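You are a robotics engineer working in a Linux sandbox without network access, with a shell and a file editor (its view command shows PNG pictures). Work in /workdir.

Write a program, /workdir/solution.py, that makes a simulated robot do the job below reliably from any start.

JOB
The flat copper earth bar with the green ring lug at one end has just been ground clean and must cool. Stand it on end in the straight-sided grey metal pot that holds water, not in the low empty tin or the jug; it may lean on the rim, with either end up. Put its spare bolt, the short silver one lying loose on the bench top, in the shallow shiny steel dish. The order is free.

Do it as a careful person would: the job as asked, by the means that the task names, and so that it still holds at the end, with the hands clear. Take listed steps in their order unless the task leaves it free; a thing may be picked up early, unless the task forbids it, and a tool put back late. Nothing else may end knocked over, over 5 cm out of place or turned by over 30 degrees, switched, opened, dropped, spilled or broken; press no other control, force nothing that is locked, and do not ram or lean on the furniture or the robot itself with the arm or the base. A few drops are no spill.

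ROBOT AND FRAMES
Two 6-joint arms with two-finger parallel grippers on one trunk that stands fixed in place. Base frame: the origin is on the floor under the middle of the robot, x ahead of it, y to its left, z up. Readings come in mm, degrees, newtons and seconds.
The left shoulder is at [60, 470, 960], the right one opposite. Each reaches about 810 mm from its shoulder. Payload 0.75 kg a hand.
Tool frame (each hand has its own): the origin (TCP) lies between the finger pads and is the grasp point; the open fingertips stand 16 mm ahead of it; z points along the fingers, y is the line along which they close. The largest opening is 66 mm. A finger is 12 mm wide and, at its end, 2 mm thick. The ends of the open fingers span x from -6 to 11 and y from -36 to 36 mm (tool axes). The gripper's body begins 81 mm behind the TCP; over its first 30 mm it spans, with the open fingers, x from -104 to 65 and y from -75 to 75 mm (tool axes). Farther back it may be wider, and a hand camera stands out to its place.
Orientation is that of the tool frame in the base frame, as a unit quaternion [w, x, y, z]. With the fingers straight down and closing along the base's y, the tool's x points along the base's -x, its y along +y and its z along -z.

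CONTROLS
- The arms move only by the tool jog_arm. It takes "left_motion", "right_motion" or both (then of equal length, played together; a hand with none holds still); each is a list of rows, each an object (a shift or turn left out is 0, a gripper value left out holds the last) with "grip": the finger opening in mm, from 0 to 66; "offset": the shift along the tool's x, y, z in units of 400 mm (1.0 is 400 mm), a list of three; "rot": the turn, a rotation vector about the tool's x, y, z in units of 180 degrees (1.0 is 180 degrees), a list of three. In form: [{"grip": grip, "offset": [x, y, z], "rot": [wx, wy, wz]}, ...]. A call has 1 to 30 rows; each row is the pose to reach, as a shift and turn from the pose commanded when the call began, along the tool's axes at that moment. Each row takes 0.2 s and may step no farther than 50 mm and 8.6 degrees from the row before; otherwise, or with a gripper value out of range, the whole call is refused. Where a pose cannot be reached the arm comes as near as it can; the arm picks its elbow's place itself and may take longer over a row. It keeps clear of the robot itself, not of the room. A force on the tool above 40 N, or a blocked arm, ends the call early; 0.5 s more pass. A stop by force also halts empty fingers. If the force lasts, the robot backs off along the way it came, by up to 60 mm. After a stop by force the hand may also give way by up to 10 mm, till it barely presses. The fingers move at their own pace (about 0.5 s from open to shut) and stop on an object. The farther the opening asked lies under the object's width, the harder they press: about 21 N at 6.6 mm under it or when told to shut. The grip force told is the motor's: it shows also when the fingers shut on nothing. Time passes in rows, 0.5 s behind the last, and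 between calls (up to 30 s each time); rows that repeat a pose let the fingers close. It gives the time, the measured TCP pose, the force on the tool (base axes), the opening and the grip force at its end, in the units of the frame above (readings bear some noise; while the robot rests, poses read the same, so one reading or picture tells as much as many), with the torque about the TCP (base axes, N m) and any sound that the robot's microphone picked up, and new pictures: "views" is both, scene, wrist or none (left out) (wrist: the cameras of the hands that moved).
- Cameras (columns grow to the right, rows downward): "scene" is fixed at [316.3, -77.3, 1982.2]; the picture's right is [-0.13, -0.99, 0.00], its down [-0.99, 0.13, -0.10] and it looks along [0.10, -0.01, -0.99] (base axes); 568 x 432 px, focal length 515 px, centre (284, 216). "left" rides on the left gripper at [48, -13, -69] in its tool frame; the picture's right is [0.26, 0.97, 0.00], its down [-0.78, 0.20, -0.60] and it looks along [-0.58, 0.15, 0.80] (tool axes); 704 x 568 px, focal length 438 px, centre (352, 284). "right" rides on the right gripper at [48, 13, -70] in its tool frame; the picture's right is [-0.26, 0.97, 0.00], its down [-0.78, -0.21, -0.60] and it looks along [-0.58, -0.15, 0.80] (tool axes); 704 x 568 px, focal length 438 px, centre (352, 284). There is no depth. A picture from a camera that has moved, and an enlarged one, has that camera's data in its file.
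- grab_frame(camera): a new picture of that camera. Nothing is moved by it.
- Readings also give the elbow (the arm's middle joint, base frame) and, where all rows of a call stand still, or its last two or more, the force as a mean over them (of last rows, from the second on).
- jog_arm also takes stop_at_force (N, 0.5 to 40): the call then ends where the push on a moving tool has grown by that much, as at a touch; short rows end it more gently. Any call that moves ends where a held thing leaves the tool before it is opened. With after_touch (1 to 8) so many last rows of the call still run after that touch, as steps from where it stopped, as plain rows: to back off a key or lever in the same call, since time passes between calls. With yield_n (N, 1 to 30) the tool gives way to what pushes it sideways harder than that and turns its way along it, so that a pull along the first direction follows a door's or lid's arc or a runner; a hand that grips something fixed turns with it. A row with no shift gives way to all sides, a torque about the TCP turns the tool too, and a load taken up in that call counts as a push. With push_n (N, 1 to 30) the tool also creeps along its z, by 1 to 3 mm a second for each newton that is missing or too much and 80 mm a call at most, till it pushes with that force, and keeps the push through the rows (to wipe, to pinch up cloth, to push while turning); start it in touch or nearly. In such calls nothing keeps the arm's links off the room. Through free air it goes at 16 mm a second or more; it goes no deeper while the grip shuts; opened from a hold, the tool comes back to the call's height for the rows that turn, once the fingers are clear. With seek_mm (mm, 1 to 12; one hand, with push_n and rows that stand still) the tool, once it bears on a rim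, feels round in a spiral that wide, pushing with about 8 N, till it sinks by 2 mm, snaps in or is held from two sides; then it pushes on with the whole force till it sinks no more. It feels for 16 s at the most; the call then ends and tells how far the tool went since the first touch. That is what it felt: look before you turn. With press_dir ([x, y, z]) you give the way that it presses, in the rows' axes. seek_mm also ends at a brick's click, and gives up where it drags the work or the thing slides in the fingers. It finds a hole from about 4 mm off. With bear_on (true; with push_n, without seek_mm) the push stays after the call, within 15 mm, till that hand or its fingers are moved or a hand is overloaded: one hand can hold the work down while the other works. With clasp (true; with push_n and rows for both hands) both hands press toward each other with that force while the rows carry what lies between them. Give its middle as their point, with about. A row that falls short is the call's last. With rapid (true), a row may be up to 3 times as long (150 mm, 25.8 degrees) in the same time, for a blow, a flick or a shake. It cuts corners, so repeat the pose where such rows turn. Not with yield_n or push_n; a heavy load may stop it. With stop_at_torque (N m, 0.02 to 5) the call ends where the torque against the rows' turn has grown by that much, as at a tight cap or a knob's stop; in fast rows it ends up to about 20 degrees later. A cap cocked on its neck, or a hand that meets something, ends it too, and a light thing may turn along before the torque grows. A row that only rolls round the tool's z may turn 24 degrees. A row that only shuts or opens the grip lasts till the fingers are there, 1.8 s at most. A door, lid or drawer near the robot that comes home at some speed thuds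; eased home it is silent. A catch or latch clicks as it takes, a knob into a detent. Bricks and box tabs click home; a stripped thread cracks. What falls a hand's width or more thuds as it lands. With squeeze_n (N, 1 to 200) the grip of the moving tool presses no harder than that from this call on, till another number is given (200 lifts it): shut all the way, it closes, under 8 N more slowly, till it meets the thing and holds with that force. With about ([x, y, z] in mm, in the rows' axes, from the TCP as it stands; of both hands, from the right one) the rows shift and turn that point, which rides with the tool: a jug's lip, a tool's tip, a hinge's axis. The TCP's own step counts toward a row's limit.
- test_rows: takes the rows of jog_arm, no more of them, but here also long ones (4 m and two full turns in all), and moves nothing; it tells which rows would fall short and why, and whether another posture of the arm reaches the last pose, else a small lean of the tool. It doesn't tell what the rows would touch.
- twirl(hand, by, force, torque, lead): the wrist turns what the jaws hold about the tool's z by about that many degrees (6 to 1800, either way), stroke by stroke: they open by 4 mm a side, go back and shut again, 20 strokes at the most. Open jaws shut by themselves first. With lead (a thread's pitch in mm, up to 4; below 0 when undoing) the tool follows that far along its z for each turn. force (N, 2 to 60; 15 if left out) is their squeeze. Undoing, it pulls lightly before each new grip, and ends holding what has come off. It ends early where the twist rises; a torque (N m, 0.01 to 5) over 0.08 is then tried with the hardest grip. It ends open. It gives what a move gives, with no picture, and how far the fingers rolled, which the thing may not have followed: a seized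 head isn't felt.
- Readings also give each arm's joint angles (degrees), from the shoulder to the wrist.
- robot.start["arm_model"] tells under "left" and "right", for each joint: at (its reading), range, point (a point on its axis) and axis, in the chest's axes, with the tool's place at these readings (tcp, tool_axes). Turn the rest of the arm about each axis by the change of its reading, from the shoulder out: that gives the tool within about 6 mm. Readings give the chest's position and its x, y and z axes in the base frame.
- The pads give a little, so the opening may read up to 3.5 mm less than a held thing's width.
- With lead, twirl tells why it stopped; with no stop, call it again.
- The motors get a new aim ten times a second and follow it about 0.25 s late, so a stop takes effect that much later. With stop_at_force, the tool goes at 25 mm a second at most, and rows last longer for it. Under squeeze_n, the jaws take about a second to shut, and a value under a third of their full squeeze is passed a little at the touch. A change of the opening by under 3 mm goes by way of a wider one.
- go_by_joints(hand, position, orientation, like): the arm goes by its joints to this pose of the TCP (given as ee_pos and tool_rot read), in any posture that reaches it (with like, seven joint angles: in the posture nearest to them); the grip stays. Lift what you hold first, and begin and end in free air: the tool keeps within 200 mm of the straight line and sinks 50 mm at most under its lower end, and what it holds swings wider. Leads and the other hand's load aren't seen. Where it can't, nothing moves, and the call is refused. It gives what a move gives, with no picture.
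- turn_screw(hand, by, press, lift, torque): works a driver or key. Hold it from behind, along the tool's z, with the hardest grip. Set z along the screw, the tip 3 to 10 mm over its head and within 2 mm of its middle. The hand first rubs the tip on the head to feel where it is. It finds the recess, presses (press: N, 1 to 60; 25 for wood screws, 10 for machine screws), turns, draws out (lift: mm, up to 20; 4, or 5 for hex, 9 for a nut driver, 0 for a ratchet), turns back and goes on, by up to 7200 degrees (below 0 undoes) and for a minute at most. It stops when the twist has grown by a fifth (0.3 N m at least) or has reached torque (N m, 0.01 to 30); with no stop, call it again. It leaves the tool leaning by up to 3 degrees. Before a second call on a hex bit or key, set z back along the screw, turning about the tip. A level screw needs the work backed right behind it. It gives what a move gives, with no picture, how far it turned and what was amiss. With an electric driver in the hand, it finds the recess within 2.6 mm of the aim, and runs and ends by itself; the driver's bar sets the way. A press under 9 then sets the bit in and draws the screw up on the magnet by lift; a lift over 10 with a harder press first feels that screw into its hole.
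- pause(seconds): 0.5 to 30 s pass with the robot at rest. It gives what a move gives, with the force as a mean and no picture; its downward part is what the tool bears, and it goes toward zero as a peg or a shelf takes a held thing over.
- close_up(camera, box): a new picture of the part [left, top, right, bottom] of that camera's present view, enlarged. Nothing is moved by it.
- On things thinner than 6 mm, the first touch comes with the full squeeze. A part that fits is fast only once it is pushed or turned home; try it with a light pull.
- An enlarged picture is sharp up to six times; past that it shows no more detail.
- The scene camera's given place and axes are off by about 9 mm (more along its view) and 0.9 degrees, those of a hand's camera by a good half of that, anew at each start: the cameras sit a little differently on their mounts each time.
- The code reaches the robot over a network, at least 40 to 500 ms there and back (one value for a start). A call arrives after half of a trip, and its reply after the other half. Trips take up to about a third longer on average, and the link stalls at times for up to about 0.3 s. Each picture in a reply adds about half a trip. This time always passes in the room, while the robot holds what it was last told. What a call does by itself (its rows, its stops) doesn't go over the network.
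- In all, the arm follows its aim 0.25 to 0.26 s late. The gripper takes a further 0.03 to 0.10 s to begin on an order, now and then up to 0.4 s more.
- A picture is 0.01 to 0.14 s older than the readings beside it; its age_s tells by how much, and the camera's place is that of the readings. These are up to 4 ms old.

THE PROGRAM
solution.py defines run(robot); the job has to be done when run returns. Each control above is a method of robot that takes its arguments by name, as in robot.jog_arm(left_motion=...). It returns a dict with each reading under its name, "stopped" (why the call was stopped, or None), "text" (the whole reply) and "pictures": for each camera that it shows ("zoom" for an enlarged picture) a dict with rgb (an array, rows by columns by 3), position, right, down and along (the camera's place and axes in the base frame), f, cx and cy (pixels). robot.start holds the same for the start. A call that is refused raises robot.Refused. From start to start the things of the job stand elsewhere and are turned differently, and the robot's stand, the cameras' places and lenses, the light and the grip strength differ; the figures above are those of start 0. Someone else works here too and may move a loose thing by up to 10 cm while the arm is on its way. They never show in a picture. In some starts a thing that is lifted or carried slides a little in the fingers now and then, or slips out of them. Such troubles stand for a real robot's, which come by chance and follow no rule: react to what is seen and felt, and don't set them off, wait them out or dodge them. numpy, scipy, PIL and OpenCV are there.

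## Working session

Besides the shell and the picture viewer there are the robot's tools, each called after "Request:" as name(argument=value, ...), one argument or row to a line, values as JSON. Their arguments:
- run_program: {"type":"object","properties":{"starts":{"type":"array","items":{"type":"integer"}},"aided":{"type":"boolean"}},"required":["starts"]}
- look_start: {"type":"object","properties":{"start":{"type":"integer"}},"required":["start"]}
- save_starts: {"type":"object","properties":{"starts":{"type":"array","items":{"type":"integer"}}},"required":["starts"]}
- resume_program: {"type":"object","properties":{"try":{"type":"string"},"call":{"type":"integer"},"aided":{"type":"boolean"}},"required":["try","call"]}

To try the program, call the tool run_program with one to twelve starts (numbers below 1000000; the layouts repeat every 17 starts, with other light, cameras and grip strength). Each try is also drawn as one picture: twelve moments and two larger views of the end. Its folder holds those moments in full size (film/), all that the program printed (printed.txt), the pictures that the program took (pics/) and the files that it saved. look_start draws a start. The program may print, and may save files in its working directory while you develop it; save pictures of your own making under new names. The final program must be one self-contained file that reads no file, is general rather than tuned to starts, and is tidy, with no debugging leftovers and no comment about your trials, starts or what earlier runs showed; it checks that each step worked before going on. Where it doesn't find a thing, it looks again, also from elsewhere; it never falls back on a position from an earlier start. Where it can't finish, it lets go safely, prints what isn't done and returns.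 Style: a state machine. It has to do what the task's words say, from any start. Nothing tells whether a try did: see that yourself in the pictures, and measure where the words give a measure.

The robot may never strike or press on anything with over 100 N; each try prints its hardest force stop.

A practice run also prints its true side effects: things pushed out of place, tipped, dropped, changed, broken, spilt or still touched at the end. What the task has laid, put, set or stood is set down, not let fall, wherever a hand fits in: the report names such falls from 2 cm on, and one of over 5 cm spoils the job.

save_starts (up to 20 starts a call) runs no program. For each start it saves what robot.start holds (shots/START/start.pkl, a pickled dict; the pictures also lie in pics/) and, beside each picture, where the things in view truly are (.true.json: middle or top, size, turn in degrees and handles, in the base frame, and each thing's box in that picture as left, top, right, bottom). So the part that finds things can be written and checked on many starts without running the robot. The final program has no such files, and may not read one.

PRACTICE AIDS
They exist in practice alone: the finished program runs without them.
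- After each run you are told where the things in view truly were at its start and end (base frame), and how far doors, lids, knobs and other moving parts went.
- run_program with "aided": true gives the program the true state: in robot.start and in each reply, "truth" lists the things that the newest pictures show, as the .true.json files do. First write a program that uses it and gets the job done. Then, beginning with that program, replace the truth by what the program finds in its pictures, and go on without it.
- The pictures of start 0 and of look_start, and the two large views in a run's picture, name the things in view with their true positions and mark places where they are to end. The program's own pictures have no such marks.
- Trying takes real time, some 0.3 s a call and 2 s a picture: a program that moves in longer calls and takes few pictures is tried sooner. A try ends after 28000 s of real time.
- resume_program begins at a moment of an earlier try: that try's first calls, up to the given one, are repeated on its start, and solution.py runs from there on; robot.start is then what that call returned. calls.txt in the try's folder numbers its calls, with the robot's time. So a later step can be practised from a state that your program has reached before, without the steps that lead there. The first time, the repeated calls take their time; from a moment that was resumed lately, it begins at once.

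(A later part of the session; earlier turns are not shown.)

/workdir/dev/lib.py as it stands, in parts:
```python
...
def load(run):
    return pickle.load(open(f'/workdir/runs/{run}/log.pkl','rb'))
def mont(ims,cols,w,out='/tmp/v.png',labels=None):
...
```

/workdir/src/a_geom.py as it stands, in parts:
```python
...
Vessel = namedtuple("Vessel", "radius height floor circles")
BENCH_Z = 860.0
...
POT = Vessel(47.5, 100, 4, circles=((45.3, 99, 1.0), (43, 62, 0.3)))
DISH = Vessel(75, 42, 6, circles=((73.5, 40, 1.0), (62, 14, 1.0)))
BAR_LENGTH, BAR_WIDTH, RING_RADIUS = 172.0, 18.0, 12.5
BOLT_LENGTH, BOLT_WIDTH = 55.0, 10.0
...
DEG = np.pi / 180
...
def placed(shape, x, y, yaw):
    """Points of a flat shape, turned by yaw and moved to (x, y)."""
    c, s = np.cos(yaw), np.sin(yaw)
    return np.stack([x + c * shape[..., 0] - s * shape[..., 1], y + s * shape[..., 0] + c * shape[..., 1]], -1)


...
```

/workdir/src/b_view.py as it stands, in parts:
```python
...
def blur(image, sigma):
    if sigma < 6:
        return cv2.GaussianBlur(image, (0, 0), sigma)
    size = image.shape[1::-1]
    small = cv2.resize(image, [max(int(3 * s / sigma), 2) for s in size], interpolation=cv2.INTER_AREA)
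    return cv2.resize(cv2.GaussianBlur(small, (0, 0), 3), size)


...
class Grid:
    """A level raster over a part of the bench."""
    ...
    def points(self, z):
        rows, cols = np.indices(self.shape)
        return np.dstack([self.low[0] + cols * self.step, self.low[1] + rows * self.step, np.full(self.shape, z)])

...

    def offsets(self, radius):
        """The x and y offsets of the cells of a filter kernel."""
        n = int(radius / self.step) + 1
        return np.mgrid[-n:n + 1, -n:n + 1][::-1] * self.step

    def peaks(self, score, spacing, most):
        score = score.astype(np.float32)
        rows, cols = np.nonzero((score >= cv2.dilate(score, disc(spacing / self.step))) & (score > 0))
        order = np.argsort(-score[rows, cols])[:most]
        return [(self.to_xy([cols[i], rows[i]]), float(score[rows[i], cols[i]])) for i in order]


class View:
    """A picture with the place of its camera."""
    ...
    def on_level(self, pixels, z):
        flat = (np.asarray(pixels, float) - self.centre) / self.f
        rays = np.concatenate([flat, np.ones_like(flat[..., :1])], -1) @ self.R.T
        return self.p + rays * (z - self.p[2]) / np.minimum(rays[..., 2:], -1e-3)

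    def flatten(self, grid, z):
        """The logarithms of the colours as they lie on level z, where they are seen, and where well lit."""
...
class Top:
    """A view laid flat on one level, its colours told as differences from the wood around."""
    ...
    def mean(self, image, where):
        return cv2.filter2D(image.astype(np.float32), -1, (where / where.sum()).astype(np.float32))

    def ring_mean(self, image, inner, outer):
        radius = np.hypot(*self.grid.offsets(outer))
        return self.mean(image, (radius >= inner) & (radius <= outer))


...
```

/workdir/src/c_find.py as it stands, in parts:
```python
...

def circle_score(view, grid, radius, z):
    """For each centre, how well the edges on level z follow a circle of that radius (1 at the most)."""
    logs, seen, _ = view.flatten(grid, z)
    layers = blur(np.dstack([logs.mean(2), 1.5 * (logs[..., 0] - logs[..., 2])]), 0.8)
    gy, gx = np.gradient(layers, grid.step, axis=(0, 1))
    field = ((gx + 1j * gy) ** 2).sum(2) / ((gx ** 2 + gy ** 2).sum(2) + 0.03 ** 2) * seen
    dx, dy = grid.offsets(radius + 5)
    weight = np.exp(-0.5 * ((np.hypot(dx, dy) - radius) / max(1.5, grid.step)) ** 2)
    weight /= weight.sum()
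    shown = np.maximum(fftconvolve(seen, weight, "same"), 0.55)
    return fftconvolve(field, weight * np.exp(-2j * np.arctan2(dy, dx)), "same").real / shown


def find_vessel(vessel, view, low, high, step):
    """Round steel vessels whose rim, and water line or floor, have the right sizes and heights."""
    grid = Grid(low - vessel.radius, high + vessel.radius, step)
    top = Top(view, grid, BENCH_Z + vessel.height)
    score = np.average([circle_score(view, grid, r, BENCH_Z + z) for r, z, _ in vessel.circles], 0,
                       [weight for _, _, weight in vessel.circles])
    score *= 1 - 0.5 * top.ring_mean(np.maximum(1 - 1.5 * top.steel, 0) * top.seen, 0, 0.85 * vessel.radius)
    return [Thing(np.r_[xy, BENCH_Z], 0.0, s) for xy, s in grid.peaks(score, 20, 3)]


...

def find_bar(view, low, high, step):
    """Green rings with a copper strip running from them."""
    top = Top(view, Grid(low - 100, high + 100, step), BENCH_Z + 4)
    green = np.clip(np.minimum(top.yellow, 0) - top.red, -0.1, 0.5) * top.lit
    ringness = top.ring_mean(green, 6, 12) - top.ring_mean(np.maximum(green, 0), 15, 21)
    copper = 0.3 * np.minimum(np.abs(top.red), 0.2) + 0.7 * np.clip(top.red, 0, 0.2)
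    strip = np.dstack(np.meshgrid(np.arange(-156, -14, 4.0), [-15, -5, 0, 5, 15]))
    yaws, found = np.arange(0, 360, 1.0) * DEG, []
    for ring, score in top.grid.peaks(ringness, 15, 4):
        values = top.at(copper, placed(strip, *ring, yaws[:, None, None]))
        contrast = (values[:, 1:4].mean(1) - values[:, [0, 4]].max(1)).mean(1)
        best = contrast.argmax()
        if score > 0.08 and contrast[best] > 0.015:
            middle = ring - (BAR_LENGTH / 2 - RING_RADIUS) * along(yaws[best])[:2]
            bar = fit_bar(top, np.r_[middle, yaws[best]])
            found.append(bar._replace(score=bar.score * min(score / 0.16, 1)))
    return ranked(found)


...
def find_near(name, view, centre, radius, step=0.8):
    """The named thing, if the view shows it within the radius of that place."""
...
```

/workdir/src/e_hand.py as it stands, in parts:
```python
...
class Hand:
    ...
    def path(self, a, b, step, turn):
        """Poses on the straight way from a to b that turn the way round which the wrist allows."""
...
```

```bash
cd /workdir; cat src/f_job.py src/z_dev.py; cat dev/build.sh dev/sum.sh dev/pics.py dev/lib.py dev/env.py dev/last.sh
```

```text
# ---------------------------------------------------------------- the job

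OPENINGS = {"bolt": 28.0, "bar": 36.0}
TARGETS = {"bolt": "dish", "bar": "pot"}
ENTRY_HEIGHT = POT.height + 30
TRIES = 6


class Job:
    """A state machine: each state is a method that returns the next state, or None at the end."""

    def __init__(self, robot):
        self.robot = robot
        self.hands = [Hand(robot, "left"), Hand(robot, "right")]
        self.hand = self.hands[0]
        self.scene, self.map, self.things = None, [], {}
        self.done = {"bolt": False, "bar": False}
        self.tries = {"bolt": 0, "bar": 0}

    def run(self):
        state = self.survey
        for _ in range(100):
            note("==", state.__name__)  #DEV
            try:
                state = state()
            except Setback as setback:
                print(f"{state.__name__}: {setback}")
                note("SETBACK", setback)  #DEV
                state = self.back_off
            if state is None:
                break

    # -------- looking

    def close_up(self, centre, radius):
        scene = self.scene
        half = radius * scene.f / ((centre - scene.p) @ scene.R[:, 2]) * scene.size / scene.size[1]
        middle = np.clip(scene.project(centre), half, scene.size - half)
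        box = np.r_[middle - half, middle + half].round().astype(int).tolist()
        self.map.append(View(self.robot.close_up(camera="scene", box=box)["pictures"]["zoom"]))
        return self.map[-1]

    def locate(self, name):
        search, least = FINDERS[name]
        for rough in search(self.scene, *WORK_AREA, 1.8)[:3]:
            if rough.score > 0.75 * least:
                thing = find_near(name, self.close_up(rough.centre, 150), rough.centre, 25)
                if thing:
                    return thing
        return None

    def vessels(self):
        return [(vessel, self.things[name].centre) for name, vessel in (("pot", POT), ("dish", DISH))
                if self.things.get(name)]

    def survey(self):
        for hand in self.hands:
            hand.park()
        self.scene = View(self.robot.grab_frame(camera="scene")["pictures"]["scene"])
        self.map = [self.scene]
        self.things = {name: self.locate(name) for name in FINDERS}
        for name, pick, place in (("bolt", self.pick_bolt, self.place_bolt), ("bar", self.pick_bar, self.turn_bar)):
            if (self.things[name] or self.hand.holding == name) and self.tries[name] < TRIES:
                self.tries[name] += 1
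                return place if self.hand.holding else pick
        return None

    def back_off(self):
        hand = self.hand
        hand.rise(max(BENCH_Z + (270 if hand.holding == "bar" else 190) - hand.pose.p[2], 0))
        return self.survey

    # -------- picking up

    def pinch(self, name, offset, dislike):
        """Bring the open fingers down round a lying thing, `offset` from its middle, and shut them."""
        thing, opening = self.things[name], OPENINGS[name]
        hand = self.hand = min(self.hands, key=lambda hand: apart(hand.shoulder, thing.centre))

        def spot():
            return thing.centre + offset * along(thing.yaw)

        def above(height):
            return tips_at(spot() + height * UP, tool_axes(heading, grasp.tilt))

        grasp = choose_grasp(hand, spot(), thing.yaw, opening, self.vessels(), dislike)
        heading = thing.yaw + grasp.turn
        note("grasp", np.degrees(grasp), hand.room(above(0)), clearance(above(0), opening, self.vessels()))  #DEV
        over = thing.centre - (55 if name == "bar" else 10) * along(heading) + 170 * UP
        hand.move(hand.within_reach(Pose(over, tool_axes(heading, 0))))
        view = hand.look(self.map, 70)
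        self.map.insert(0, view)
        thing = find_near(name, view, thing.centre, 20)
        if thing:
            hand.move(above(45), 20, grip=opening)
        for height in (16, 6, 6):
            thing = thing and trace_again(name, hand.look(self.map), thing)
            if not thing:
                raise Setback(f"the {name} is not where it was")
            if height > 6 or np.linalg.norm(hand.pose.p - above(height).p) > 5:
                hand.nudge(above(height))
        note("miss", hand.pose.p - above(6).p)  #DEV
        if hand.lower_to_touch(hand.pose.p[2] - above(0).p[2], 4) > 8:
            raise Setback(f"the fingers do not get down beside the {name}")
        hand.squeeze()
        hand.holding = name
        hand.check_hold()

    def pick_bolt(self):
        self.pinch("bolt", 3.5, lambda grasp: abs(grasp.tilt / DEG - 10) / 2)
        self.hand.rise(100)
        return self.place_bolt

    def pick_bar(self):
        def dislike(grasp):
            return abs(grasp.tilt / DEG - BEST_TILT) / 2 if np.cos(grasp.turn) > 0 else 20 + abs(grasp.tilt / DEG + 10) / 2

        self.pinch("bar", BAR_INSET - BAR_LENGTH / 2, dislike)
        self.hand.squeeze(5)
        self.hand.rise(175, 10)
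        self.hand.squeeze()
        find_hold(self.hand.camera())  #DEV
        return self.turn_bar

    # -------- putting in place

    def place_bolt(self):
        hand, dish = self.hand, self.things["dish"]
        radial = hand.outward(dish.centre)
        others = [entry for entry in self.vessels() if entry[0] is POT]

        def above(height, turn, tilt):
            return tips_at(dish.centre + (DISH.floor + height) * UP, tool_axes(radial + turn, tilt))

        def cost(way):
            return (abs(way[1] / DEG - 10) + 5 * abs(way[0]) + shortfall(hand.room(above(60, *way)), 40)
                    + 5 * shortfall(clearance(above(0, *way), OPENINGS["bolt"], others), 30))

        way = min(product(np.arange(-60, 61, 20) * DEG, np.arange(0, 41, 10) * DEG), key=cost)
        note("place", np.degrees(way))  #DEV
        hand.move(hand.within_reach(Pose(dish.centre - 25 * along(radial) + 135 * UP, tool_axes(radial, 0))), 25)
        dish = find_near("dish", hand.look(self.map, 50), dish.centre, 30, 1.2)
        if not dish:
            raise Setback("the dish is not where it was")
        hand.move(above(45, *way), 20)
        hand.look(self.map)
        hand.nudge(above(12, *way))
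        hand.look(self.map)
        hand.lower_to_touch(hand.pose.p[2] - above(0, *way).p[2], 10)
        hand.let_go(OPENINGS["bolt"])
        hand.rise(110)
        hand.look(self.map)
        return self.survey

    def measure_hold(self, view):
        hold = find_hold(view)
        if not hold:
            raise Setback("the bar is not seen in the fingers")
        return hold

    def choose_stance(self, bend):
        """The heading, from the pot's side of the arm, and the lean with which to bring the bar in."""
        hand, pot = self.hand, self.things["pot"]
        hold = Hold(bend, BAR_INSET, 5, 0, 0)
        turned = wrap(azimuth(-hand.pose.R[:, 0]) - hand.outward(hand.pose.p))

        def cost(stance):
            room = min(hand.room(standing(hold, pot.centre, hand.outward(pot.centre) + stance[0], stance[1], height))
                       for height in (0, ENTRY_HEIGHT))
            return abs(stance[1] / DEG - 20) + shortfall(room, 50) + 5 * abs(stance[0] - turned)

        return min(product(np.outer([-1, 1], np.arange(130, 161, 10)).ravel() * DEG, np.arange(12, 29, 4) * DEG), key=cost)

    def turn_bar(self):
        """Turn the hand so that its camera looks down past the bar, and let the bar hang down there."""
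        hand = self.hand
        turn, _ = self.choose_stance(15 * DEG)
        here = hand.pose.p
        hand.move(hand.within_reach(Pose(np.r_[here[:2], BENCH_Z + 260], tool_axes(hand.outward(here) + turn, -35 * DEG))), 20, 6 * DEG)
        for force in (5, 3, 2):
            if self.measure_hold(hand.camera()).bend > 5 * DEG:
                break
            hand.squeeze(force, 6)
            hand.squeeze()
        return self.place_bar

    def place_bar(self):
        hand, pot = self.hand, self.things["pot"]

        def look():
            local = hand.camera()
            return hand.look(self.map, 50, local), self.measure_hold(local)

        _, hold = look()
        turn, lean = self.choose_stance(hold.bend)
        note("place", np.degrees([turn, lean]))  #DEV
        heading = hand.outward(pot.centre) + turn
        hand.move(standing(hold, pot.centre, heading, lean, ENTRY_HEIGHT), 20)
        view, hold = look()
        pot = find_near("pot", view, pot.centre, 30, 1.0)
        if not pot:
            raise Setback("the pot is not where it was")
        for height in (75, 25):
            hand.nudge(standing(hold, pot.centre, heading, lean, height))
            _, hold = look()
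        hand.nudge(standing(hold, pot.centre, heading, lean, 10))
        hand.lower_to_touch(hand.pose.p[2] - standing(hold, pot.centre, heading, lean, 0).p[2], 8)
        note("miss", hand.pose.p - standing(hold, pot.centre, heading, lean, 0).p)  #DEV
        hand.camera()  #DEV
        hand.let_go(OPENINGS["bar"])
        hand.move(hand.within_reach(Pose(hand.pose.p - 60 * hand.pose.R[:, 2] + 50 * UP, hand.pose.R)), 15)
        hand.look(self.map)
        return self.survey


BEST_TILT = 10


def run(robot):
    Job(robot).run()


# ---- dev harness
import pickle as _pk, time as _time, sys as _sys, traceback as _tb
_LOG, _TXT = [], []
np.set_printoptions(precision=1, suppress=True, linewidth=200)
def note(*a):
    _TXT.append(' '.join(str(round(float(x), 2)) if isinstance(x, (float, np.floating)) else str(x) for x in a))
def keep(tag, x):
    if tag == 'view':
        x = dict(p=x[0].p, R=x[0].R, lp=x[1].p, lR=x[1].R, pose=tuple(x[2]))
    _LOG.append((tag, x))
def trace(h):
    d, k = h.reply, h.side
    extra = [l[:160] for l in d['text'].split('\n') if not l.startswith(('left_', 'right_', 'time_s', 'chest', 'truth')) and 'joints allow' not in l and l.strip()]
    if not d.get("pictures"): note(f"  [{len(_LOG)-1}] {k[0]} t={d['time_s']:.0f} p={h.pose.p} lag={h.read.p-h.order.p} F={d[k+'_ft_force']} w={h.opening} q={np.delete(d[k+'_joint angles'],2).round().astype(int)}", extra or '')
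class _Spy:
    def __init__(s, r): s._r = r; s.start = r.start; s.Refused = r.Refused; _LOG.append(('start', r.start))
    def __getattr__(s, n):
        f = getattr(s._r, n)
        def call(**k):
            o = f(**k); _LOG.append((n, o))
            if o.get('pictures'):
                t = [t for t in o.get('truth', []) if t['name'] in ('copper earth bar', 'bolt')]
                note(f'  [{len(_LOG)-1}] pic', list(o['pictures']), [(x['name'][-4:], x['centre'], x['yaw'], x['tilt'], x['foot_top_z']) for x in t if x['foot_top_z'][1] > 880] or '')
            return o
        return call
_run = run
def run(robot):
    try:
        _run(_Spy(robot))
    except Exception:
        note(_tb.format_exc()); print(_tb.format_exc()[-300:])
    note('cpu', _time.process_time())
    open('trace.txt', 'w').write('\n'.join(_TXT)); _pk.dump(_LOG, open('log.pkl', 'wb'))
#!/bin/bash
# build.sh dev|final
cd /workdir/src
if [ "$1" = final ]; then cat [a-y]_*.py | grep -v '#DEV' > ../solution.py; else cat [a-z]_*.py > ../solution.py; fi
python3 -c "import ast;ast.parse(open('/workdir/solution.py').read())" && wc -l ../solution.py
#!/bin/bash
# sum.sh RUNNO : condensed traces
for d in /workdir/runs/$1_start*; do echo "#### $(basename $d)"; grep -E "^(==|SETBACK|grasp|place|touch|miss|hold|Trace|[A-Za-z]*Error|cpu)|UNSURE|stopped|short|heard|\(' bar'" $d/trace.txt | sed -E "s/np.float(32|64)//g; s/ +/ /g; s/.*pic \['[a-z]*'\] \[\(' bar', \[[^]]*\], ([^,]*), ([^,]*), (.*)\)\]/<\2 \3>/" | cut -c1-200 | tr '\n' ';' | sed 's/;== /\n/g'; echo; done
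from lib import *
import sys
run=sys.argv[1]; cols=int(sys.argv[2]); w=int(sys.argv[3]); L=load(run)
idx=[int(a) for a in sys.argv[4:]]
mont([list(L[i][1]['pictures'].values())[0]['rgb'] for i in idx],cols,w,labels=idx)
import pickle,glob,numpy as np,cv2
from PIL import Image
def load(run):
    return pickle.load(open(f'/workdir/runs/{run}/log.pkl','rb'))
def mont(ims,cols,w,out='/tmp/v.png',labels=None):
    h=max(int(i.shape[0]*w/i.shape[1]) for i in ims); h=min(h,int(w*1.3))
    rows=(len(ims)+cols-1)//cols
    W=np.zeros((h*rows,w*cols,3),np.uint8)
    for k,i in enumerate(ims):
        if i.ndim==2: i=np.dstack([i]*3)
        i=np.clip(i,0,255).astype(np.uint8)
        s=min(w/i.shape[1],h/i.shape[0])
        j=cv2.resize(i,(int(i.shape[1]*s),int(i.shape[0]*s)),interpolation=cv2.INTER_AREA if s<1 else cv2.INTER_CUBIC)
        if labels: cv2.putText(j,str(labels[k]),(3,14),0,0.5,(255,255,0),1)
        W[(k//cols)*h:(k//cols)*h+j.shape[0],(k%cols)*w:(k%cols)*w+j.shape[1]]=j[...,:3]
    Image.fromarray(W).save(out)
import sys,glob,json,time,pickle
sys.path.insert(0,'/workdir/dev')
from lib import *
note=lambda *a:None
exec(''.join(open(f).read() for f in sorted(glob.glob('/workdir/src/[a-y]_*.py'))))
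np.set_printoptions(precision=1,suppress=True,linewidth=170)
LAY=pickle.load(open('/workdir/dev/layouts.pkl','rb'))
NAMES=dict(bar='copper earth bar',pot='quench pot',dish='steel parts dish',bolt='bolt')
def show(f,t):
    if f is None: return 'NONE'
    return '%s %.0f s=%.2f'%(f.centre[:2]-t['centre'][:2],(np.degrees(f.yaw)-t['yaw']+180)%360-180,f.score)
#!/bin/bash
# last.sh START : folder of the newest run of a start
ls -d /workdir/runs/*_start$1 | tail -1
```

```bash
cd /workdir; ls runs runs/011_start26 runs/011_start26/film; cat runs/011_start26/trace.txt | cut -c1-230
```

```text
runs:
002_start2
003_start2
003_start5
004_start2
005_start2
006_start2
007_start13
007_start5
008_start17
008_start18
008_start19
008_start20
008_start21
008_start22
008_start23
008_start24
008_start25
009_start2
010_start2
011_start26
011_start28
011_start32

runs/011_start26:
calls.txt
film
film.png
log.pkl
pics
printed.txt
solution.py
trace.txt

runs/011_start26/film:
00_0s.png
01_13s.png
02_23s.png
03_40s.png
04_55s.png
05_67s.png
06_80s.png
07_101s.png
08_114s.png
09_137s.png
10_152s.png
11_168s.png
== survey
  [1] l t=3 p=[ 281.5  492.7 1157.5] lag=[ 1.5  2.7 -2.5] F=[4.9, -0.2, -0.6] w=65.9 q=[ -7 -23  94   1 109  -6] 
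  [2] r t=6 p=[ 282.  -491.1 1159.7] lag=[ 2.  -1.1 -0.3] F=[5.1, -0.9, 4.0] w=65.9 q=[ -6 -22  93   1 110  -6] 
  [3] pic ['scene'] 
  [4] pic ['zoom'] 
find pot [(array([511., 172.]), 0, 0.82)]
  [5] pic ['zoom'] 
find dish [(array([442., -58.]), 0, 0.72)]
  [6] pic ['zoom'] 
find bar [(array([460., 333.]), 296, 0.84)]
  [7] pic ['zoom'] 
find bolt [(array([ 433., -289.]), 60, 0.94)]
== pick_bolt
grasp [ 0. 10.] 105.88 81.72
  [8] r t=13 p=[ 423.5 -303.5 1030.6] lag=[-4.4 -5.5  0.6] F=[-14.9, -6.6, -6.1] w=65.9 q=[ 24   8  85   1  87 -35] 
  [9] pic ['right'] 
mount (array([-3.6,  6.4,  8.6]), np.float32(0.8358289))
look  [  9.  -24.4   5.7] [2.5 2.2 1. ] (194, 178) pose [ 433.6 -326.5 1035.7]
find bolt [(array([ 433., -289.]), 62, 0.94)]
  [11] r t=18 p=[ 440.3 -280.   931.5] lag=[2.4 0.7 9.2] F=[4.7, 1.6, 6.2] w=27.9 q=[ 29  12 102   3  56 -31] 
  [12] pic ['right'] 
mount (array([-4.3,  6.1, 10.4]), np.float32(0.89213943))
look  [  8.3 -26.2   4.4] [ 1.9  2.1 -0.1] (247, 221) pose [ 439.3 -281.5  929.3]
again [1.2 1.9 0. ] -2.72 0.8
  [14] r t=23 p=[ 438.4 -278.   894.3] lag=[1.3 2.  9.2] F=[4.2, 1.6, 6.1] w=27.9 q=[ 29  15 104   3  51 -32] 
  [15] pic ['right'] 
mount (array([-4.3,  6. , 10. ]), np.float32(0.7804124))
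look  [  8.6 -26.9   4.3] [ 1.8  2.  -0.4] (215, 175) pose [ 438.5 -278.6  893.8]
again [1.3 1.5 0. ] -1.32 0.84
  [17] r t=28 p=[ 439.4 -278.4  881.1] lag=[-0.   1.1  6.6] F=[-4.0, -4.0, 5.1] w=27.8 q=[ 30  17 105   3  50 -33] 
  [18] pic ['right'] 
mount (array([-3.8,  6. ,  9.5]), np.float32(0.6068644))
look  [  8.1 -27.3   4.4] [ 1.8  2.  -0.5] (209, 160) pose [ 439.  -278.8  881.2]
again [1.1 0.6 0. ] -0.09 0.83
miss [-2.7 -1.9 -2.1]
  [20] r t=32 p=[ 439.2 -278.8  881.1] lag=[0.3 1.1 8.5] F=[-2.5, -3.6, 11.5] w=27.7 q=[ 30  17 105   3  50 -32] 
  [21] r t=33 p=[ 439.4 -278.8  881. ] lag=[ 0.5  1.1 10.4] F=[1.8, -0.2, 16.8] w=27.5 q=[ 30  17 105   3  50 -32] 
  [22] r t=34 p=[ 439.4 -278.7  880.8] lag=[ 0.5  1.2 12.2] F=[-0.2, -0.3, 20.3] w=27.5 q=[ 30  17 105   3  50 -32] 
  [23] r t=35 p=[ 439.3 -278.7  880.9] lag=[ 0.4  1.2 10.3] F=[-3.1, -1.6, 17.0] w=27.5 q=[ 30  17 105   3  50 -32] 
touch 3.51
  [24] r t=36 p=[ 440.6 -277.7  881.3] lag=[ 1.7  2.2 10.7] F=[-1.5, -0.6, 11.7] w=8.3 q=[ 30  17 105   3  49 -33] 
  [25] r t=38 p=[ 436.8 -277.9  966.3] lag=[ -3.8  -0.2 -15. ] F=[-1.9, 0.6, -10.1] w=8.3 q=[ 30  11  96   3  66 -32] 
== place_bolt
place [ 0. 10.]
  [26] r t=40 p=[413.5 -94.5 996.7] lag=[ 1.7 -3.1  1.7] F=[-17.5, -23.5, -9.8] w=8.3 q=[50 38 46 -2 96  2] 
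  [27] pic ['right'] [('bolt', [395.0, -82.0, 985.0], -132.0, 10, [973.0, 998.0])]
look  [  4.5 -25.8   5.1] [1.2 2.9 1.5] (130, 115) pose [410.2 -92.2 997.7]
find dish [(array([439., -60.]), 0, 0.6)]
  [29] r t=44 p=[443.1 -55.3 936.7] lag=[-0.4  0.4  8.4] F=[4.8, 4.7, 5.5] w=8.3 q=[50 41 53 -4 75  5] 
  [30] pic ['right'] [('bolt', [430.0, -44.0, 920.0], -135.0, 1, [911.0, 928.0])]
look UNSURE [  4.5 -25.8   5.1] [1.2 2.9 1.5] (36, 15) pose [443.4 -55.2 936. ]
  [32] r t=50 p=[444.5 -53.9 897.6] lag=[0.9 2.3 9.9] F=[9.7, 11.0, 12.8] w=8.3 q=[51 43 57 -4 69  6] 
  [33] pic ['right'] [('bolt', [431.0, -43.0, 882.0], -135.0, 1, [873.0, 890.0])]
look  [  3.3 -29.2  -8.9] [1.4 2.6 0.5] (126, 115) pose [443.3 -57.2 883.7]
  [35] r t=55 p=[443.3 -57.1 883.7] lag=[ 0.9  2.5 12. ] F=[-2.9, -3.8, 7.1] w=8.3 q=[51 43 57 -4 69  6] 
  [36] r t=56 p=[443.4 -57.  883.6] lag=[ 1.   2.6 13.9] F=[1.4, 2.8, 11.2] w=8.3 q=[51 43 57 -4 69  6] 
  [37] r t=57 p=[443.7 -56.4 883.5] lag=[ 1.3  3.2 15.8] F=[5.1, 7.4, 14.5] w=8.3 q=[51 43 57 -4 68  6] 
  [38] r t=58 p=[443.8 -56.4 883.5] lag=[ 1.4  3.2 13.8] F=[12.7, 16.1, 14.0] w=8.3 q=[51 43 57 -4 68  6] 
touch 0.2
  [39] r t=60 p=[439.2 -52.5 883.7] lag=[-3.2  7.1 14. ] F=[-2.5, 0.1, 7.3] w=27.7 q=[51 43 57 -4 68  6] 
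  [40] r t=62 p=[433.1 -62.2 974.7] lag=[  0.6  -2.3 -19. ] F=[-2.1, -3.3, -9.1] w=28.2 q=[51 41 43 -3 86  5] 
  [41] pic ['right'] [('bolt', [431.0, -43.0, 882.0], -135.0, 1, [873.0, 890.0])]
look  [  4.1 -25.2   4. ] [0.9 3.  1.4] (166, 159) pose [434.  -57.9 990.1]
== survey
  [43] r t=67 p=[ 285.3 -516.8 1156. ] lag=[ 1.2 -1.6 -8. ] F=[-0.3, 0.5, -10.0] w=66.1 q=[ -6 -22  95   1 109  -6] 
  [44] pic ['scene'] [('bolt', [431.0, -43.0, 882.0], -135.0, 1, [873.0, 890.0])]
  [45] pic ['zoom'] [('bolt', [431.0, -43.0, 882.0], -135.0, 1, [873.0, 890.0])]
find pot [(array([511., 172.]), 0, 0.82)]
  [46] pic ['zoom'] [('bolt', [431.0, -43.0, 882.0], -135.0, 1, [873.0, 890.0])]
find dish [(array([442., -58.]), 0, 0.71)]
  [47] pic ['zoom'] [('bolt', [431.0, -43.0, 882.0], -135.0, 1, [873.0, 890.0])]
find bar [(array([460., 333.]), 296, 0.84)]
== pick_bar
grasp [ 0. 10.] 107.7 78.27
  [48] l t=73 p=[ 432.5  383.6 1029.5] lag=[-3.8  0.9 -0.5] F=[-13.1, 2.7, -3.8] w=65.9 q=[ 13   5  90   1  86 -51] 
  [49] pic ['left'] [('bolt', [431.0, -43.0, 882.0], -135.0, 1, [873.0, 890.0])]
mount (array([ 1. ,  1. , -0.7]), np.float32(0.84894377))
look  [ -1.1 -14.    3.4] [ 3.9 -0.9 -0.7] (163, 140) pose [ 432.5  369.  1032.6]
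find bar [(array([460., 333.]), 296, 0.72)]
  [51] l t=80 p=[440.8 371.4 928.3] lag=[ 0.1 -2.1  6. ] F=[2.4, -0.9, 5.8] w=35.9 q=[  6   8 108  15  60 -64] 
  [52] pic ['left'] [('bolt', [431.0, -43.0, 882.0], -135.0, 1, [873.0, 890.0])]
mount (array([0.2, 1.3, 1. ]), np.float32(0.8717072))
look  [ -3.9 -14.4   0.6] [ 3.6 -0.5 -2. ] (209, 181) pose [437.8 370.7 924.7]
again [-0.3  0.6  0. ] -0.37 0.86
  [54] l t=87 p=[441.4 373.1 892.8] lag=[ 0.6 -3.5  4.7] F=[2.0, -0.1, 6.5] w=35.9 q=[  6  11 110  15  54 -65] 
  [55] pic ['left'] [('bolt', [431.0, -43.0, 882.0], -135.0, 1, [873.0, 890.0])]
mount (array([0.4, 1.3, 0.9]), np.float32(0.89723325))
look  [ -4.5 -14.7   1.3] [ 3.4 -0.5 -2.3] (213, 187) pose [441.1 373.1 892. ]
again [ 0.6 -1.2  0. ] -0.08 0.85
  [57] l t=92 p=[441.9 373.9 885.1] lag=[ 1.3 -2.4  5. ] F=[1.7, 1.2, 6.4] w=35.9 q=[  6  12 111  15  52 -64] 
  [58] pic ['left'] [('bolt', [431.0, -43.0, 882.0], -135.0, 1, [873.0, 890.0])]
mount (array([0.5, 1.3, 0.6]), np.float32(0.7657726))
look  [ -4.4 -15.1   1.3] [ 3.4 -0.5 -2.4] (217, 176) pose [441.5 373.8 883.5]
again [-0.4  0.7  0. ] 0.15 0.85
miss [0.6 0.  0.1]
  [60] l t=101 p=[441.  373.5 882.2] lag=[ 0.3 -2.4  4.1] F=[-0.3, 0.0, 4.2] w=35.9 q=[  6  12 111  15  52 -64] 
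  [61] l t=102 p=[441.4 373.6 881. ] lag=[ 0.7 -2.3  4.9] F=[-0.1, 0.2, 8.0] w=35.9 q=[  6  12 111  15  52 -64] 
  [62] l t=103 p=[441.8 373.8 880.8] lag=[ 1.1 -2.1  6.7] F=[1.1, 1.1, 14.5] w=35.2 q=[  6  12 111  15  51 -64] 
  [63] l t=104 p=[441.9 373.8 880.7] lag=[ 1.2 -2.1  8.6] F=[2.6, 1.5, 20.5] w=35.2 q=[  6  12 111  15  51 -64] 
  [64] l t=105 p=[442.3 374.1 881. ] lag=[ 1.6 -1.8 10.9] F=[2.1, 2.5, 21.8] w=36.7 q=[  6  12 111  15  51 -64] 
  [65] l t=105 p=[442.3 374.1 881. ] lag=[ 1.6 -1.8  8.9] F=[-3.7, 2.1, 17.9] w=36.8 q=[  6  12 111  15  51 -64] 
touch 3.64
  [66] l t=107 p=[441.8 373.2 880.9] lag=[ 1.1 -2.7  8.8] F=[-3.4, 1.3, 17.2] w=17.4 q=[  6  12 112  15  51 -64] 
  [67] l t=108 p=[442.  373.2 881. ] lag=[ 1.3 -2.7  8.9] F=[-5.8, 0.8, 15.4] w=17.7 q=[  6  12 112  15  51 -65] 
  [68] l t=112 p=[ 443.3  373.4 1040.9] lag=[  1.3   0.2 -15.1] F=[0.3, -2.0, -9.7] w=17.8 q=[  6   4  90  13  82 -57] 
  [69] l t=114 p=[ 443.6  374.9 1042.5] lag=[  1.6   1.7 -13.5] F=[-0.8, -1.2, -9.7] w=17.0 q=[  5   4  90  13  82 -57] 
  [70] pic ['left'] [(' bar', [453.0, 375.0, 980.0], -66.0, 62, [903.0, 1057.0]), ('bolt', [431.0, -43.0, 882.0], -135.0, 1, [873.0, 890.0])]
hold 17.82 [30.5  8.8 -0. ] -2.56 5842
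== turn_bar
  [71] l t=120 p=[ 447.2  374.  1110.9] lag=[ 3.5 -0.9 -9.1] F=[14.8, -5.6, 6.5] w=17.0 q=[  25   -4   90  -27   78 -114] 
  [72] pic ['left'] [(' bar', [477.0, 405.0, 1061.0], 39.0, 106, [978.0, 1144.0]), ('bolt', [431.0, -43.0, 882.0], -135.0, 1, [873.0, 890.0])]
hold 18.02 [32.1  9.3 -0.1] -0.3 8113
== place_bar
  [73] pic ['left'] [(' bar', [477.0, 405.0, 1061.0], 39.0, 106, [978.0, 1144.0]), ('bolt', [431.0, -43.0, 882.0], -135.0, 1, [873.0, 890.0])]
look  [ -0.6 -18.   11.1] [ 3.7 -1.4 -0.1] (166, 134) pose [ 450.8  370.9 1120.7]
hold 18.05 [32.   9.4 -0.1] -0.26 8438
place [-130.   20.]
  [75] l t=127 p=[ 452.4  156.4 1131.5] lag=[-0.9  2.8  0.7] F=[-10.9, 14.2, -11.5] w=17.0 q=[  49   14   68  -31   81 -113] 
  [76] pic ['left'] [(' bar', [487.0, 178.0, 1074.0], 12.0, 110, [992.0, 1155.0]), ('bolt', [431.0, -43.0, 882.0], -135.0, 1, [873.0, 890.0])]
look  [  2.7 -20.5  11.5] [ 2.7 -2.4  0.2] (214, 161) pose [ 456.1  153.4 1132.1]
hold 18.11 [31.5  9.2  0.2] -0.13 8868
find pot [(array([510., 170.]), 0, 0.49)]
  [78] l t=132 p=[ 453.5  150.9 1076.4] lag=[1.5 0.6 0.9] F=[4.9, -4.6, 5.8] w=17.0 q=[  49   14   78  -32   74 -109] 
  [79] pic ['left'] [(' bar', [484.0, 175.0, 1017.0], 16.0, 110, [936.0, 1099.0]), ('bolt', [431.0, -43.0, 882.0], -135.0, 1, [873.0, 890.0])]
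look  [  3.7 -21.7  11.1] [ 2.8 -2.4 -0.4] (174, 156) pose [ 454.2  150.1 1075.1]
hold 18.21 [31.9  9.2  0.3] -0.13 8562
  [81] l t=137 p=[ 448.9  152.8 1027.1] lag=[0.2 1.5 1.1] F=[4.7, -5.9, 4.8] w=17.0 q=[  50   14   87  -35   66 -102] 
  [82] pic ['left'] [(' bar', [479.0, 177.0, 969.0], 16.0, 110, [888.0, 1050.0]), ('bolt', [431.0, -43.0, 882.0], -135.0, 1, [873.0, 890.0])]
look  [  3.7 -23.9  11. ] [ 2.9 -2.4 -0.9] (161, 144) pose [ 448.9  150.5 1026.6]
hold 18.66 [32.2  9.  -0.1] 0.22 7780
  [84] l t=141 p=[ 449.   151.7 1016.3] lag=[-0.   0.6  6.3] F=[0.0, -2.4, 4.8] w=17.0 q=[  50   14   90  -36   64 -100] 
  [85] l t=142 p=[ 449.7  150.7 1013.1] lag=[ 0.7 -0.4  5.1] F=[0.9, -1.6, 5.3] w=17.0 q=[ 50  14  90 -36  64 -99] 
  [86] l t=143 p=[ 449.4  151.6 1010.8] lag=[0.4 0.5 4.8] F=[0.6, -1.7, 4.7] w=17.0 q=[ 50  14  90 -36  63 -99] 
  [87] l t=144 p=[ 448.9  151.7 1008.7] lag=[-0.1  0.6  4.7] F=[1.2, -2.8, 5.2] w=16.9 q=[ 50  14  90 -36  63 -99] 
  [88] l t=144 p=[ 449.2  151.7 1006.8] lag=[0.2 0.6 4.8] F=[1.0, -2.5, 5.8] w=16.9 q=[ 50  14  90 -36  63 -98] 
  [89] l t=146 p=[ 449.1  151.9 1005. ] lag=[0.1 0.8 5. ] F=[0.8, -2.5, 6.5] w=16.9 q=[ 50  15  91 -36  62 -98] 
  [90] l t=146 p=[ 448.6  152.  1003.8] lag=[-0.4  0.9  5.8] F=[2.0, -1.7, 5.4] w=16.9 q=[ 50  15  91 -36  62 -98] 
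  [91] l t=148 p=[ 449.6  151.3 1001.6] lag=[0.6 0.2 5.6] F=[0.9, -1.5, 5.8] w=16.9 q=[ 50  15  91 -37  62 -98] 
  [92] l t=148 p=[ 450.   151.4 1001.3] lag=[1.  0.3 7.3] F=[2.8, -3.5, 7.7] w=16.9 q=[ 50  15  91 -37  62 -98] 
  [93] l t=150 p=[ 449.8  150.8 1000.3] lag=[ 0.8 -0.3  8.3] F=[3.0, -6.5, 10.6] w=16.9 q=[ 50  15  92 -38  62 -97] 
  [94] l t=150 p=[ 449.7  150.4 1000. ] lag=[ 0.7 -0.7 10. ] F=[2.6, -5.5, 11.0] w=16.9 q=[ 50  15  92 -38  61 -97] 
  [95] l t=151 p=[449.5 150.  999.8] lag=[ 0.5 -1.1 11.8] F=[1.8, -4.0, 12.1] w=16.9 q=[ 50  15  92 -38  61 -97] 
  [96] l t=152 p=[449.6 149.6 999.3] lag=[ 0.6 -1.5 13.3] F=[0.1, -3.2, 12.3] w=16.9 q=[ 50  15  92 -38  61 -96] 
  [97] l t=153 p=[449.6 149.5 999.1] lag=[ 0.6 -1.6 11.1] F=[-1.2, -0.4, 10.5] w=16.9 q=[ 50  15  92 -38  61 -96] 
touch -1.42
miss [ 0.9 -2.9 -1.6]
  [98] pic ['left'] [(' bar', [482.0, 175.0, 944.0], 14.0, 113, [864.0, 1024.0]), ('bolt', [431.0, -43.0, 882.0], -135.0, 1, [873.0, 890.0])]
  [99] l t=156 p=[449.3 149.8 993.3] lag=[ 0.3 -1.3  5.3] F=[-2.8, 2.5, 2.5] w=36.1 q=[ 50  15  92 -37  61 -96] 
  [100] l t=158 p=[ 416.2  139.  1076.2] lag=[  3.4  -0.3 -13.6] F=[1.0, 0.4, -8.5] w=36.1 q=[  55   11   82  -34   77 -103] 
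  [101] pic ['left'] [(' bar', [493.0, 179.0, 931.0], 14.0, 130, [863.0, 998.0]), ('bolt', [431.0, -43.0, 882.0], -135.0, 1, [873.0, 890.0])]
look  [  2.9 -23.2  11.2] [ 2.6 -2.8 -0.5] (186, 167) pose [ 415.1  139.6 1077.5]
== survey
  [103] l t=166 p=[ 285.3  469.4 1167.1] lag=[ 2.4  2.6 -4.1] F=[10.4, 0.6, 11.2] w=66.1 q=[ -6 -22  94   1 110  -7] 
  [104] pic ['scene'] [(' bar', [493.0, 179.0, 931.0], 14.0, 130, [863.0, 998.0]), ('bolt', [431.0, -43.0, 882.0], -135.0, 1, [873.0, 890.0])]
  [105] pic ['zoom'] [(' bar', [493.0, 179.0, 931.0], 14.0, 130, [863.0, 998.0]), ('bolt', [431.0, -43.0, 882.0], -135.0, 1, [873.0, 890.0])]
find pot [(array([512., 172.]), 0, 0.67)]
  [106] pic ['zoom'] [(' bar', [493.0, 179.0, 931.0], 14.0, 130, [863.0, 998.0]), ('bolt', [431.0, -43.0, 882.0], -135.0, 1, [873.0, 890.0])]
find dish [(array([442., -58.]), 0, 0.71)]
cpu 66.71
```

View /workdir/start0/pics/000_scene.png

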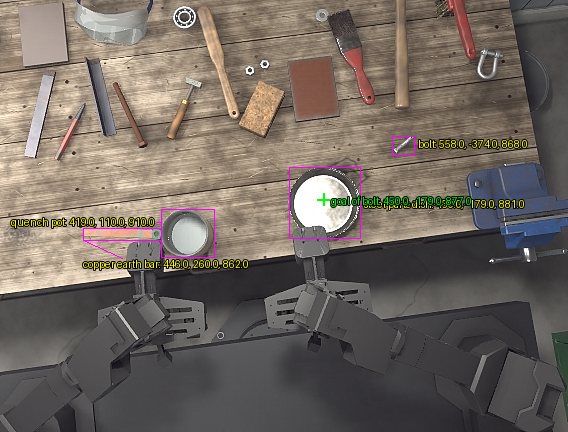

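```bash
cd /workdir/dev; cat > /tmp/a.py <<'E'
import sys; sys.path.insert(0,'/workdir/dev')
from lib import *
ims=[];lab=[]
for r in ('011_start26','011_start28','011_start32','010_start2'):
    L=load(r)
    P=[i for i,(n,o) in enumerate(L) if isinstance(o,dict) and o.get('pictures') and n!='start']
    z=[i for i in P if 'zoom' in L[i][1]['pictures']]
    w=[i for i in P if 'left' in L[i][1]['pictures']]
    wr=[i for i in P if 'right' in L[i][1]['pictures']]
    sc=[i for i in P if 'scene' in L[i][1]['pictures']][-1]
    for i in [sc+1,sc+2,w[-1],wr[-1]]:
        i=min(i,len(L)-1)
        if not L[i][1].get('pictures'): i=z[-1]
        ims.append(list(L[i][1]['pictures'].values())[0]['rgb']); lab.append(f'{r[4:]} {i}')
mont(ims,4,400,labels=lab)
E
python3 /tmp/a.py
```

```text
(no output)
```

View /tmp/v.png

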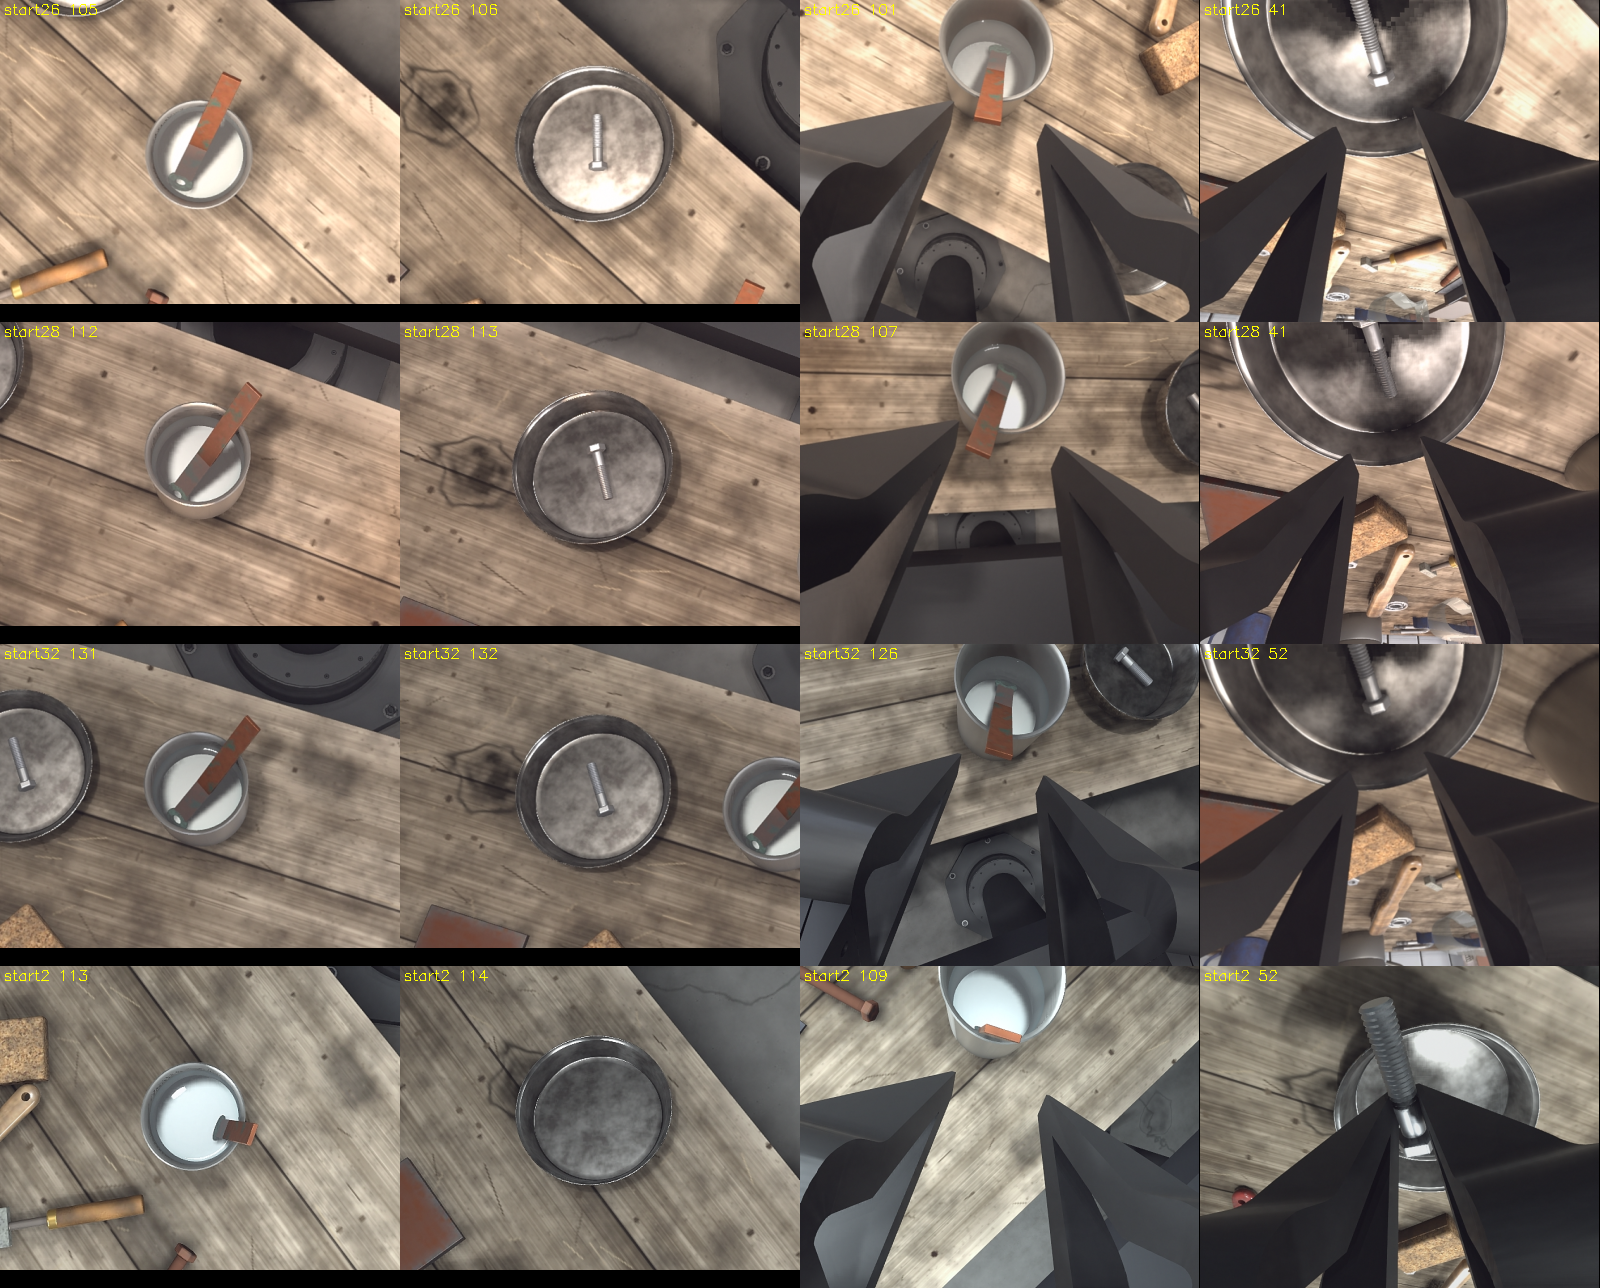

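```bash
cd /workdir/src; python3 - <<'E'
import re
s=open('c_find.py').read()
old=s[s.index('def circle_score'):s.index('def find_vessel')]
new='''def edge_field(view, grid, z):
    """The edges on level z as complex numbers (strength up to 1, twice their normal's angle), and where seen."""
    logs, seen, _ = view.flatten(grid, z)
    layers = blur(np.dstack([logs.mean(2), 1.5 * (logs[..., 0] - logs[..., 2])]), 0.8)
    gy, gx = np.gradient(layers, grid.step, axis=(0, 1))
    return ((gx + 1j * gy) ** 2).sum(2) / ((gx ** 2 + gy ** 2).sum(2) + 0.03 ** 2) * seen, seen


def circle_score(view, grid, radius, z):
    """For each centre, how well the edges on level z follow a circle of that radius (1 at the most)."""
    field, seen = edge_field(view, grid, z)
    dx, dy = grid.offsets(radius + 5)
    weight = np.exp(-0.5 * ((np.hypot(dx, dy) - radius) / max(1.5, grid.step)) ** 2)
    weight /= weight.sum()
    shown = np.maximum(fftconvolve(seen, weight, "same"), 0.55)
    return fftconvolve(field, weight * np.exp(-2j * np.arctan2(dy, dx)), "same").real / shown


'''
s=s.replace(old,new)
s=s.replace('''def find_bar(view, low, high, step):
    """Green rings with a copper strip running from them."""
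    top = Top(view, Grid(low - 100, high + 100, step), BENCH_Z + 4)
    green = np.clip(np.minimum(top.yellow, 0) - top.red, -0.1, 0.5) * top.lit
    ringness = top.ring_mean(green, 6, 12) - top.ring_mean(np.maximum(green, 0), 15, 21)
''','''def ring_score(top):
    """For each place, how much it looks like the middle of the bar's green ring."""
    green = np.clip(np.minimum(top.yellow, 0) - top.red, -0.1, 0.5) * top.lit
    return top.ring_mean(green, 6, 12) - top.ring_mean(np.maximum(green, 0), 15, 21)


def find_bar(view, low, high, step):
    """Green rings with a copper strip running from them."""
    top = Top(view, Grid(low - 100, high + 100, step), BENCH_Z + 4)
''').replace('top.grid.peaks(ringness, 15, 4)','top.grid.peaks(ring_score(top), 15, 4)')
s=s.rstrip('\n')+'''


def bolt_in_dish(view, dish):
    """Whether two straight edges, as long and as far apart as the bolt's sides, lie on the dish's floor."""
    grid = Grid(dish.centre - 65, dish.centre + 65, 0.8)
    field = edge_field(view, grid, BENCH_Z + DISH.floor + 7)[0] * (grid.distances(dish.centre) < 56)
    offsets, best = np.dstack(grid.offsets(25)), 0
    for yaw in np.arange(0, 180, 5) * DEG:
        u, v = placed(offsets, 0, 0, -yaw).transpose(2, 0, 1)
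        across = -(field * np.exp(-2j * yaw)).real
        sides = [np.exp(-0.5 * (v - side * 0.45 * BOLT_WIDTH) ** 2) * (abs(u) < 21) for side in (-1, 1)]
        best = max(best, np.minimum(*(cv2.filter2D(across, -1, side / side.sum()) for side in sides)).max())
    note("bolt_in_dish", best)  #DEV
    return best > 0.4


def bar_in_pot(view, pot):
    """Whether copper rises out of the pot's mouth, with the green ring nowhere outside it."""
    top = Top(view, Grid(pot.centre - 150, pot.centre + 150, 1.0), BENCH_Z + POT.height)
    distance = top.grid.distances(pot.centre)
    note("bar_in_pot", (top.red[distance < POT.radius] > 0.08).sum(), ring_score(top)[distance > POT.radius + 25].max())  #DEV
    return (top.red[distance < POT.radius] > 0.08).sum() > 40 and ring_score(top)[distance > POT.radius + 25].max() < 0.14


'''
open('c_find.py','w').write(s)
s=open('b_view.py').read()
s=s.replace('''    def offsets(self, radius):''','''    def distances(self, centre):
        return np.linalg.norm(self.points(0)[..., :2] - centre[:2], axis=2)

    def offsets(self, radius):''')
open('b_view.py','w').write(s)
s=open('a_geom.py').read()
s=s.replace('DISH = Vessel(75, 42, 6,','DISH = Vessel(75, 42, 13,')
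open('a_geom.py','w').write(s)
E
cat > /workdir/dev/t_in.py <<'E'
import sys; sys.path.insert(0,'/workdir/dev')
exec(open('/workdir/dev/env.py').read())
out=[]
def note(*a):
    if a[0] in('bolt_in_dish','bar_in_pot'): out.append(' '.join('%.2f'%x for x in a[1:]))
for r in sys.argv[1:]:
  for d in sorted(glob.glob(f'/workdir/runs/{r}_start*')):
    try: L=pickle.load(open(d+'/log.pkl','rb'))
    except Exception: continue
    res=[]
    for i,(n,o) in enumerate(L):
        if n=='close_up':
            v=View(o['pictures']['zoom']); c=v.on_level(v.centre,BENCH_Z)
            for name,f in(('dish',bolt_in_dish),('pot',bar_in_pot)):
                t=find_near(name,v,c,25)
                if t: f(v,t); res.append(f'{i}{name[0]}:{out[-1]}')
    print(d[14:],' | '.join(res))
E
python3 /workdir/dev/t_in.py 008 010 011
```

```text
008_start17 
008_start18 
008_start19 
008_start20 
008_start21 
008_start22 
008_start23 
008_start24 
008_start25 
010_start2 
011_start26 
011_start28 
011_start32 
```

```bash
cd /workdir/dev; python3 - <<'E'
exec(open('/workdir/dev/env.py').read())
L=load('011_start26')
print([n for n,o in L][:12])
o=L[4][1]; v=View(o['pictures']['zoom']); print(v.centre,v.size,v.f, v.on_level(v.centre,860), v.on_level(v.size/2,860))
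print([n for n,o in load('008_start17')])
E
```

```text
['start', 'jog_arm', 'jog_arm', 'grab_frame', 'close_up', 'close_up', 'close_up', 'close_up', 'jog_arm', 'jog_arm', 'view', 'jog_arm']
[316.8 -80.5] [568 432] 1491.7 [339.   43.1 860. ] [509.1 169.3 860. ]
['truth', '', '', 'park', 'park', 'scene', 'zoom', 'zoom', 'zoom', 'zoom', 'bolt', 'look', 'dish', 'look', 'park', 'bar', 'look', 'pot', 'look']
```

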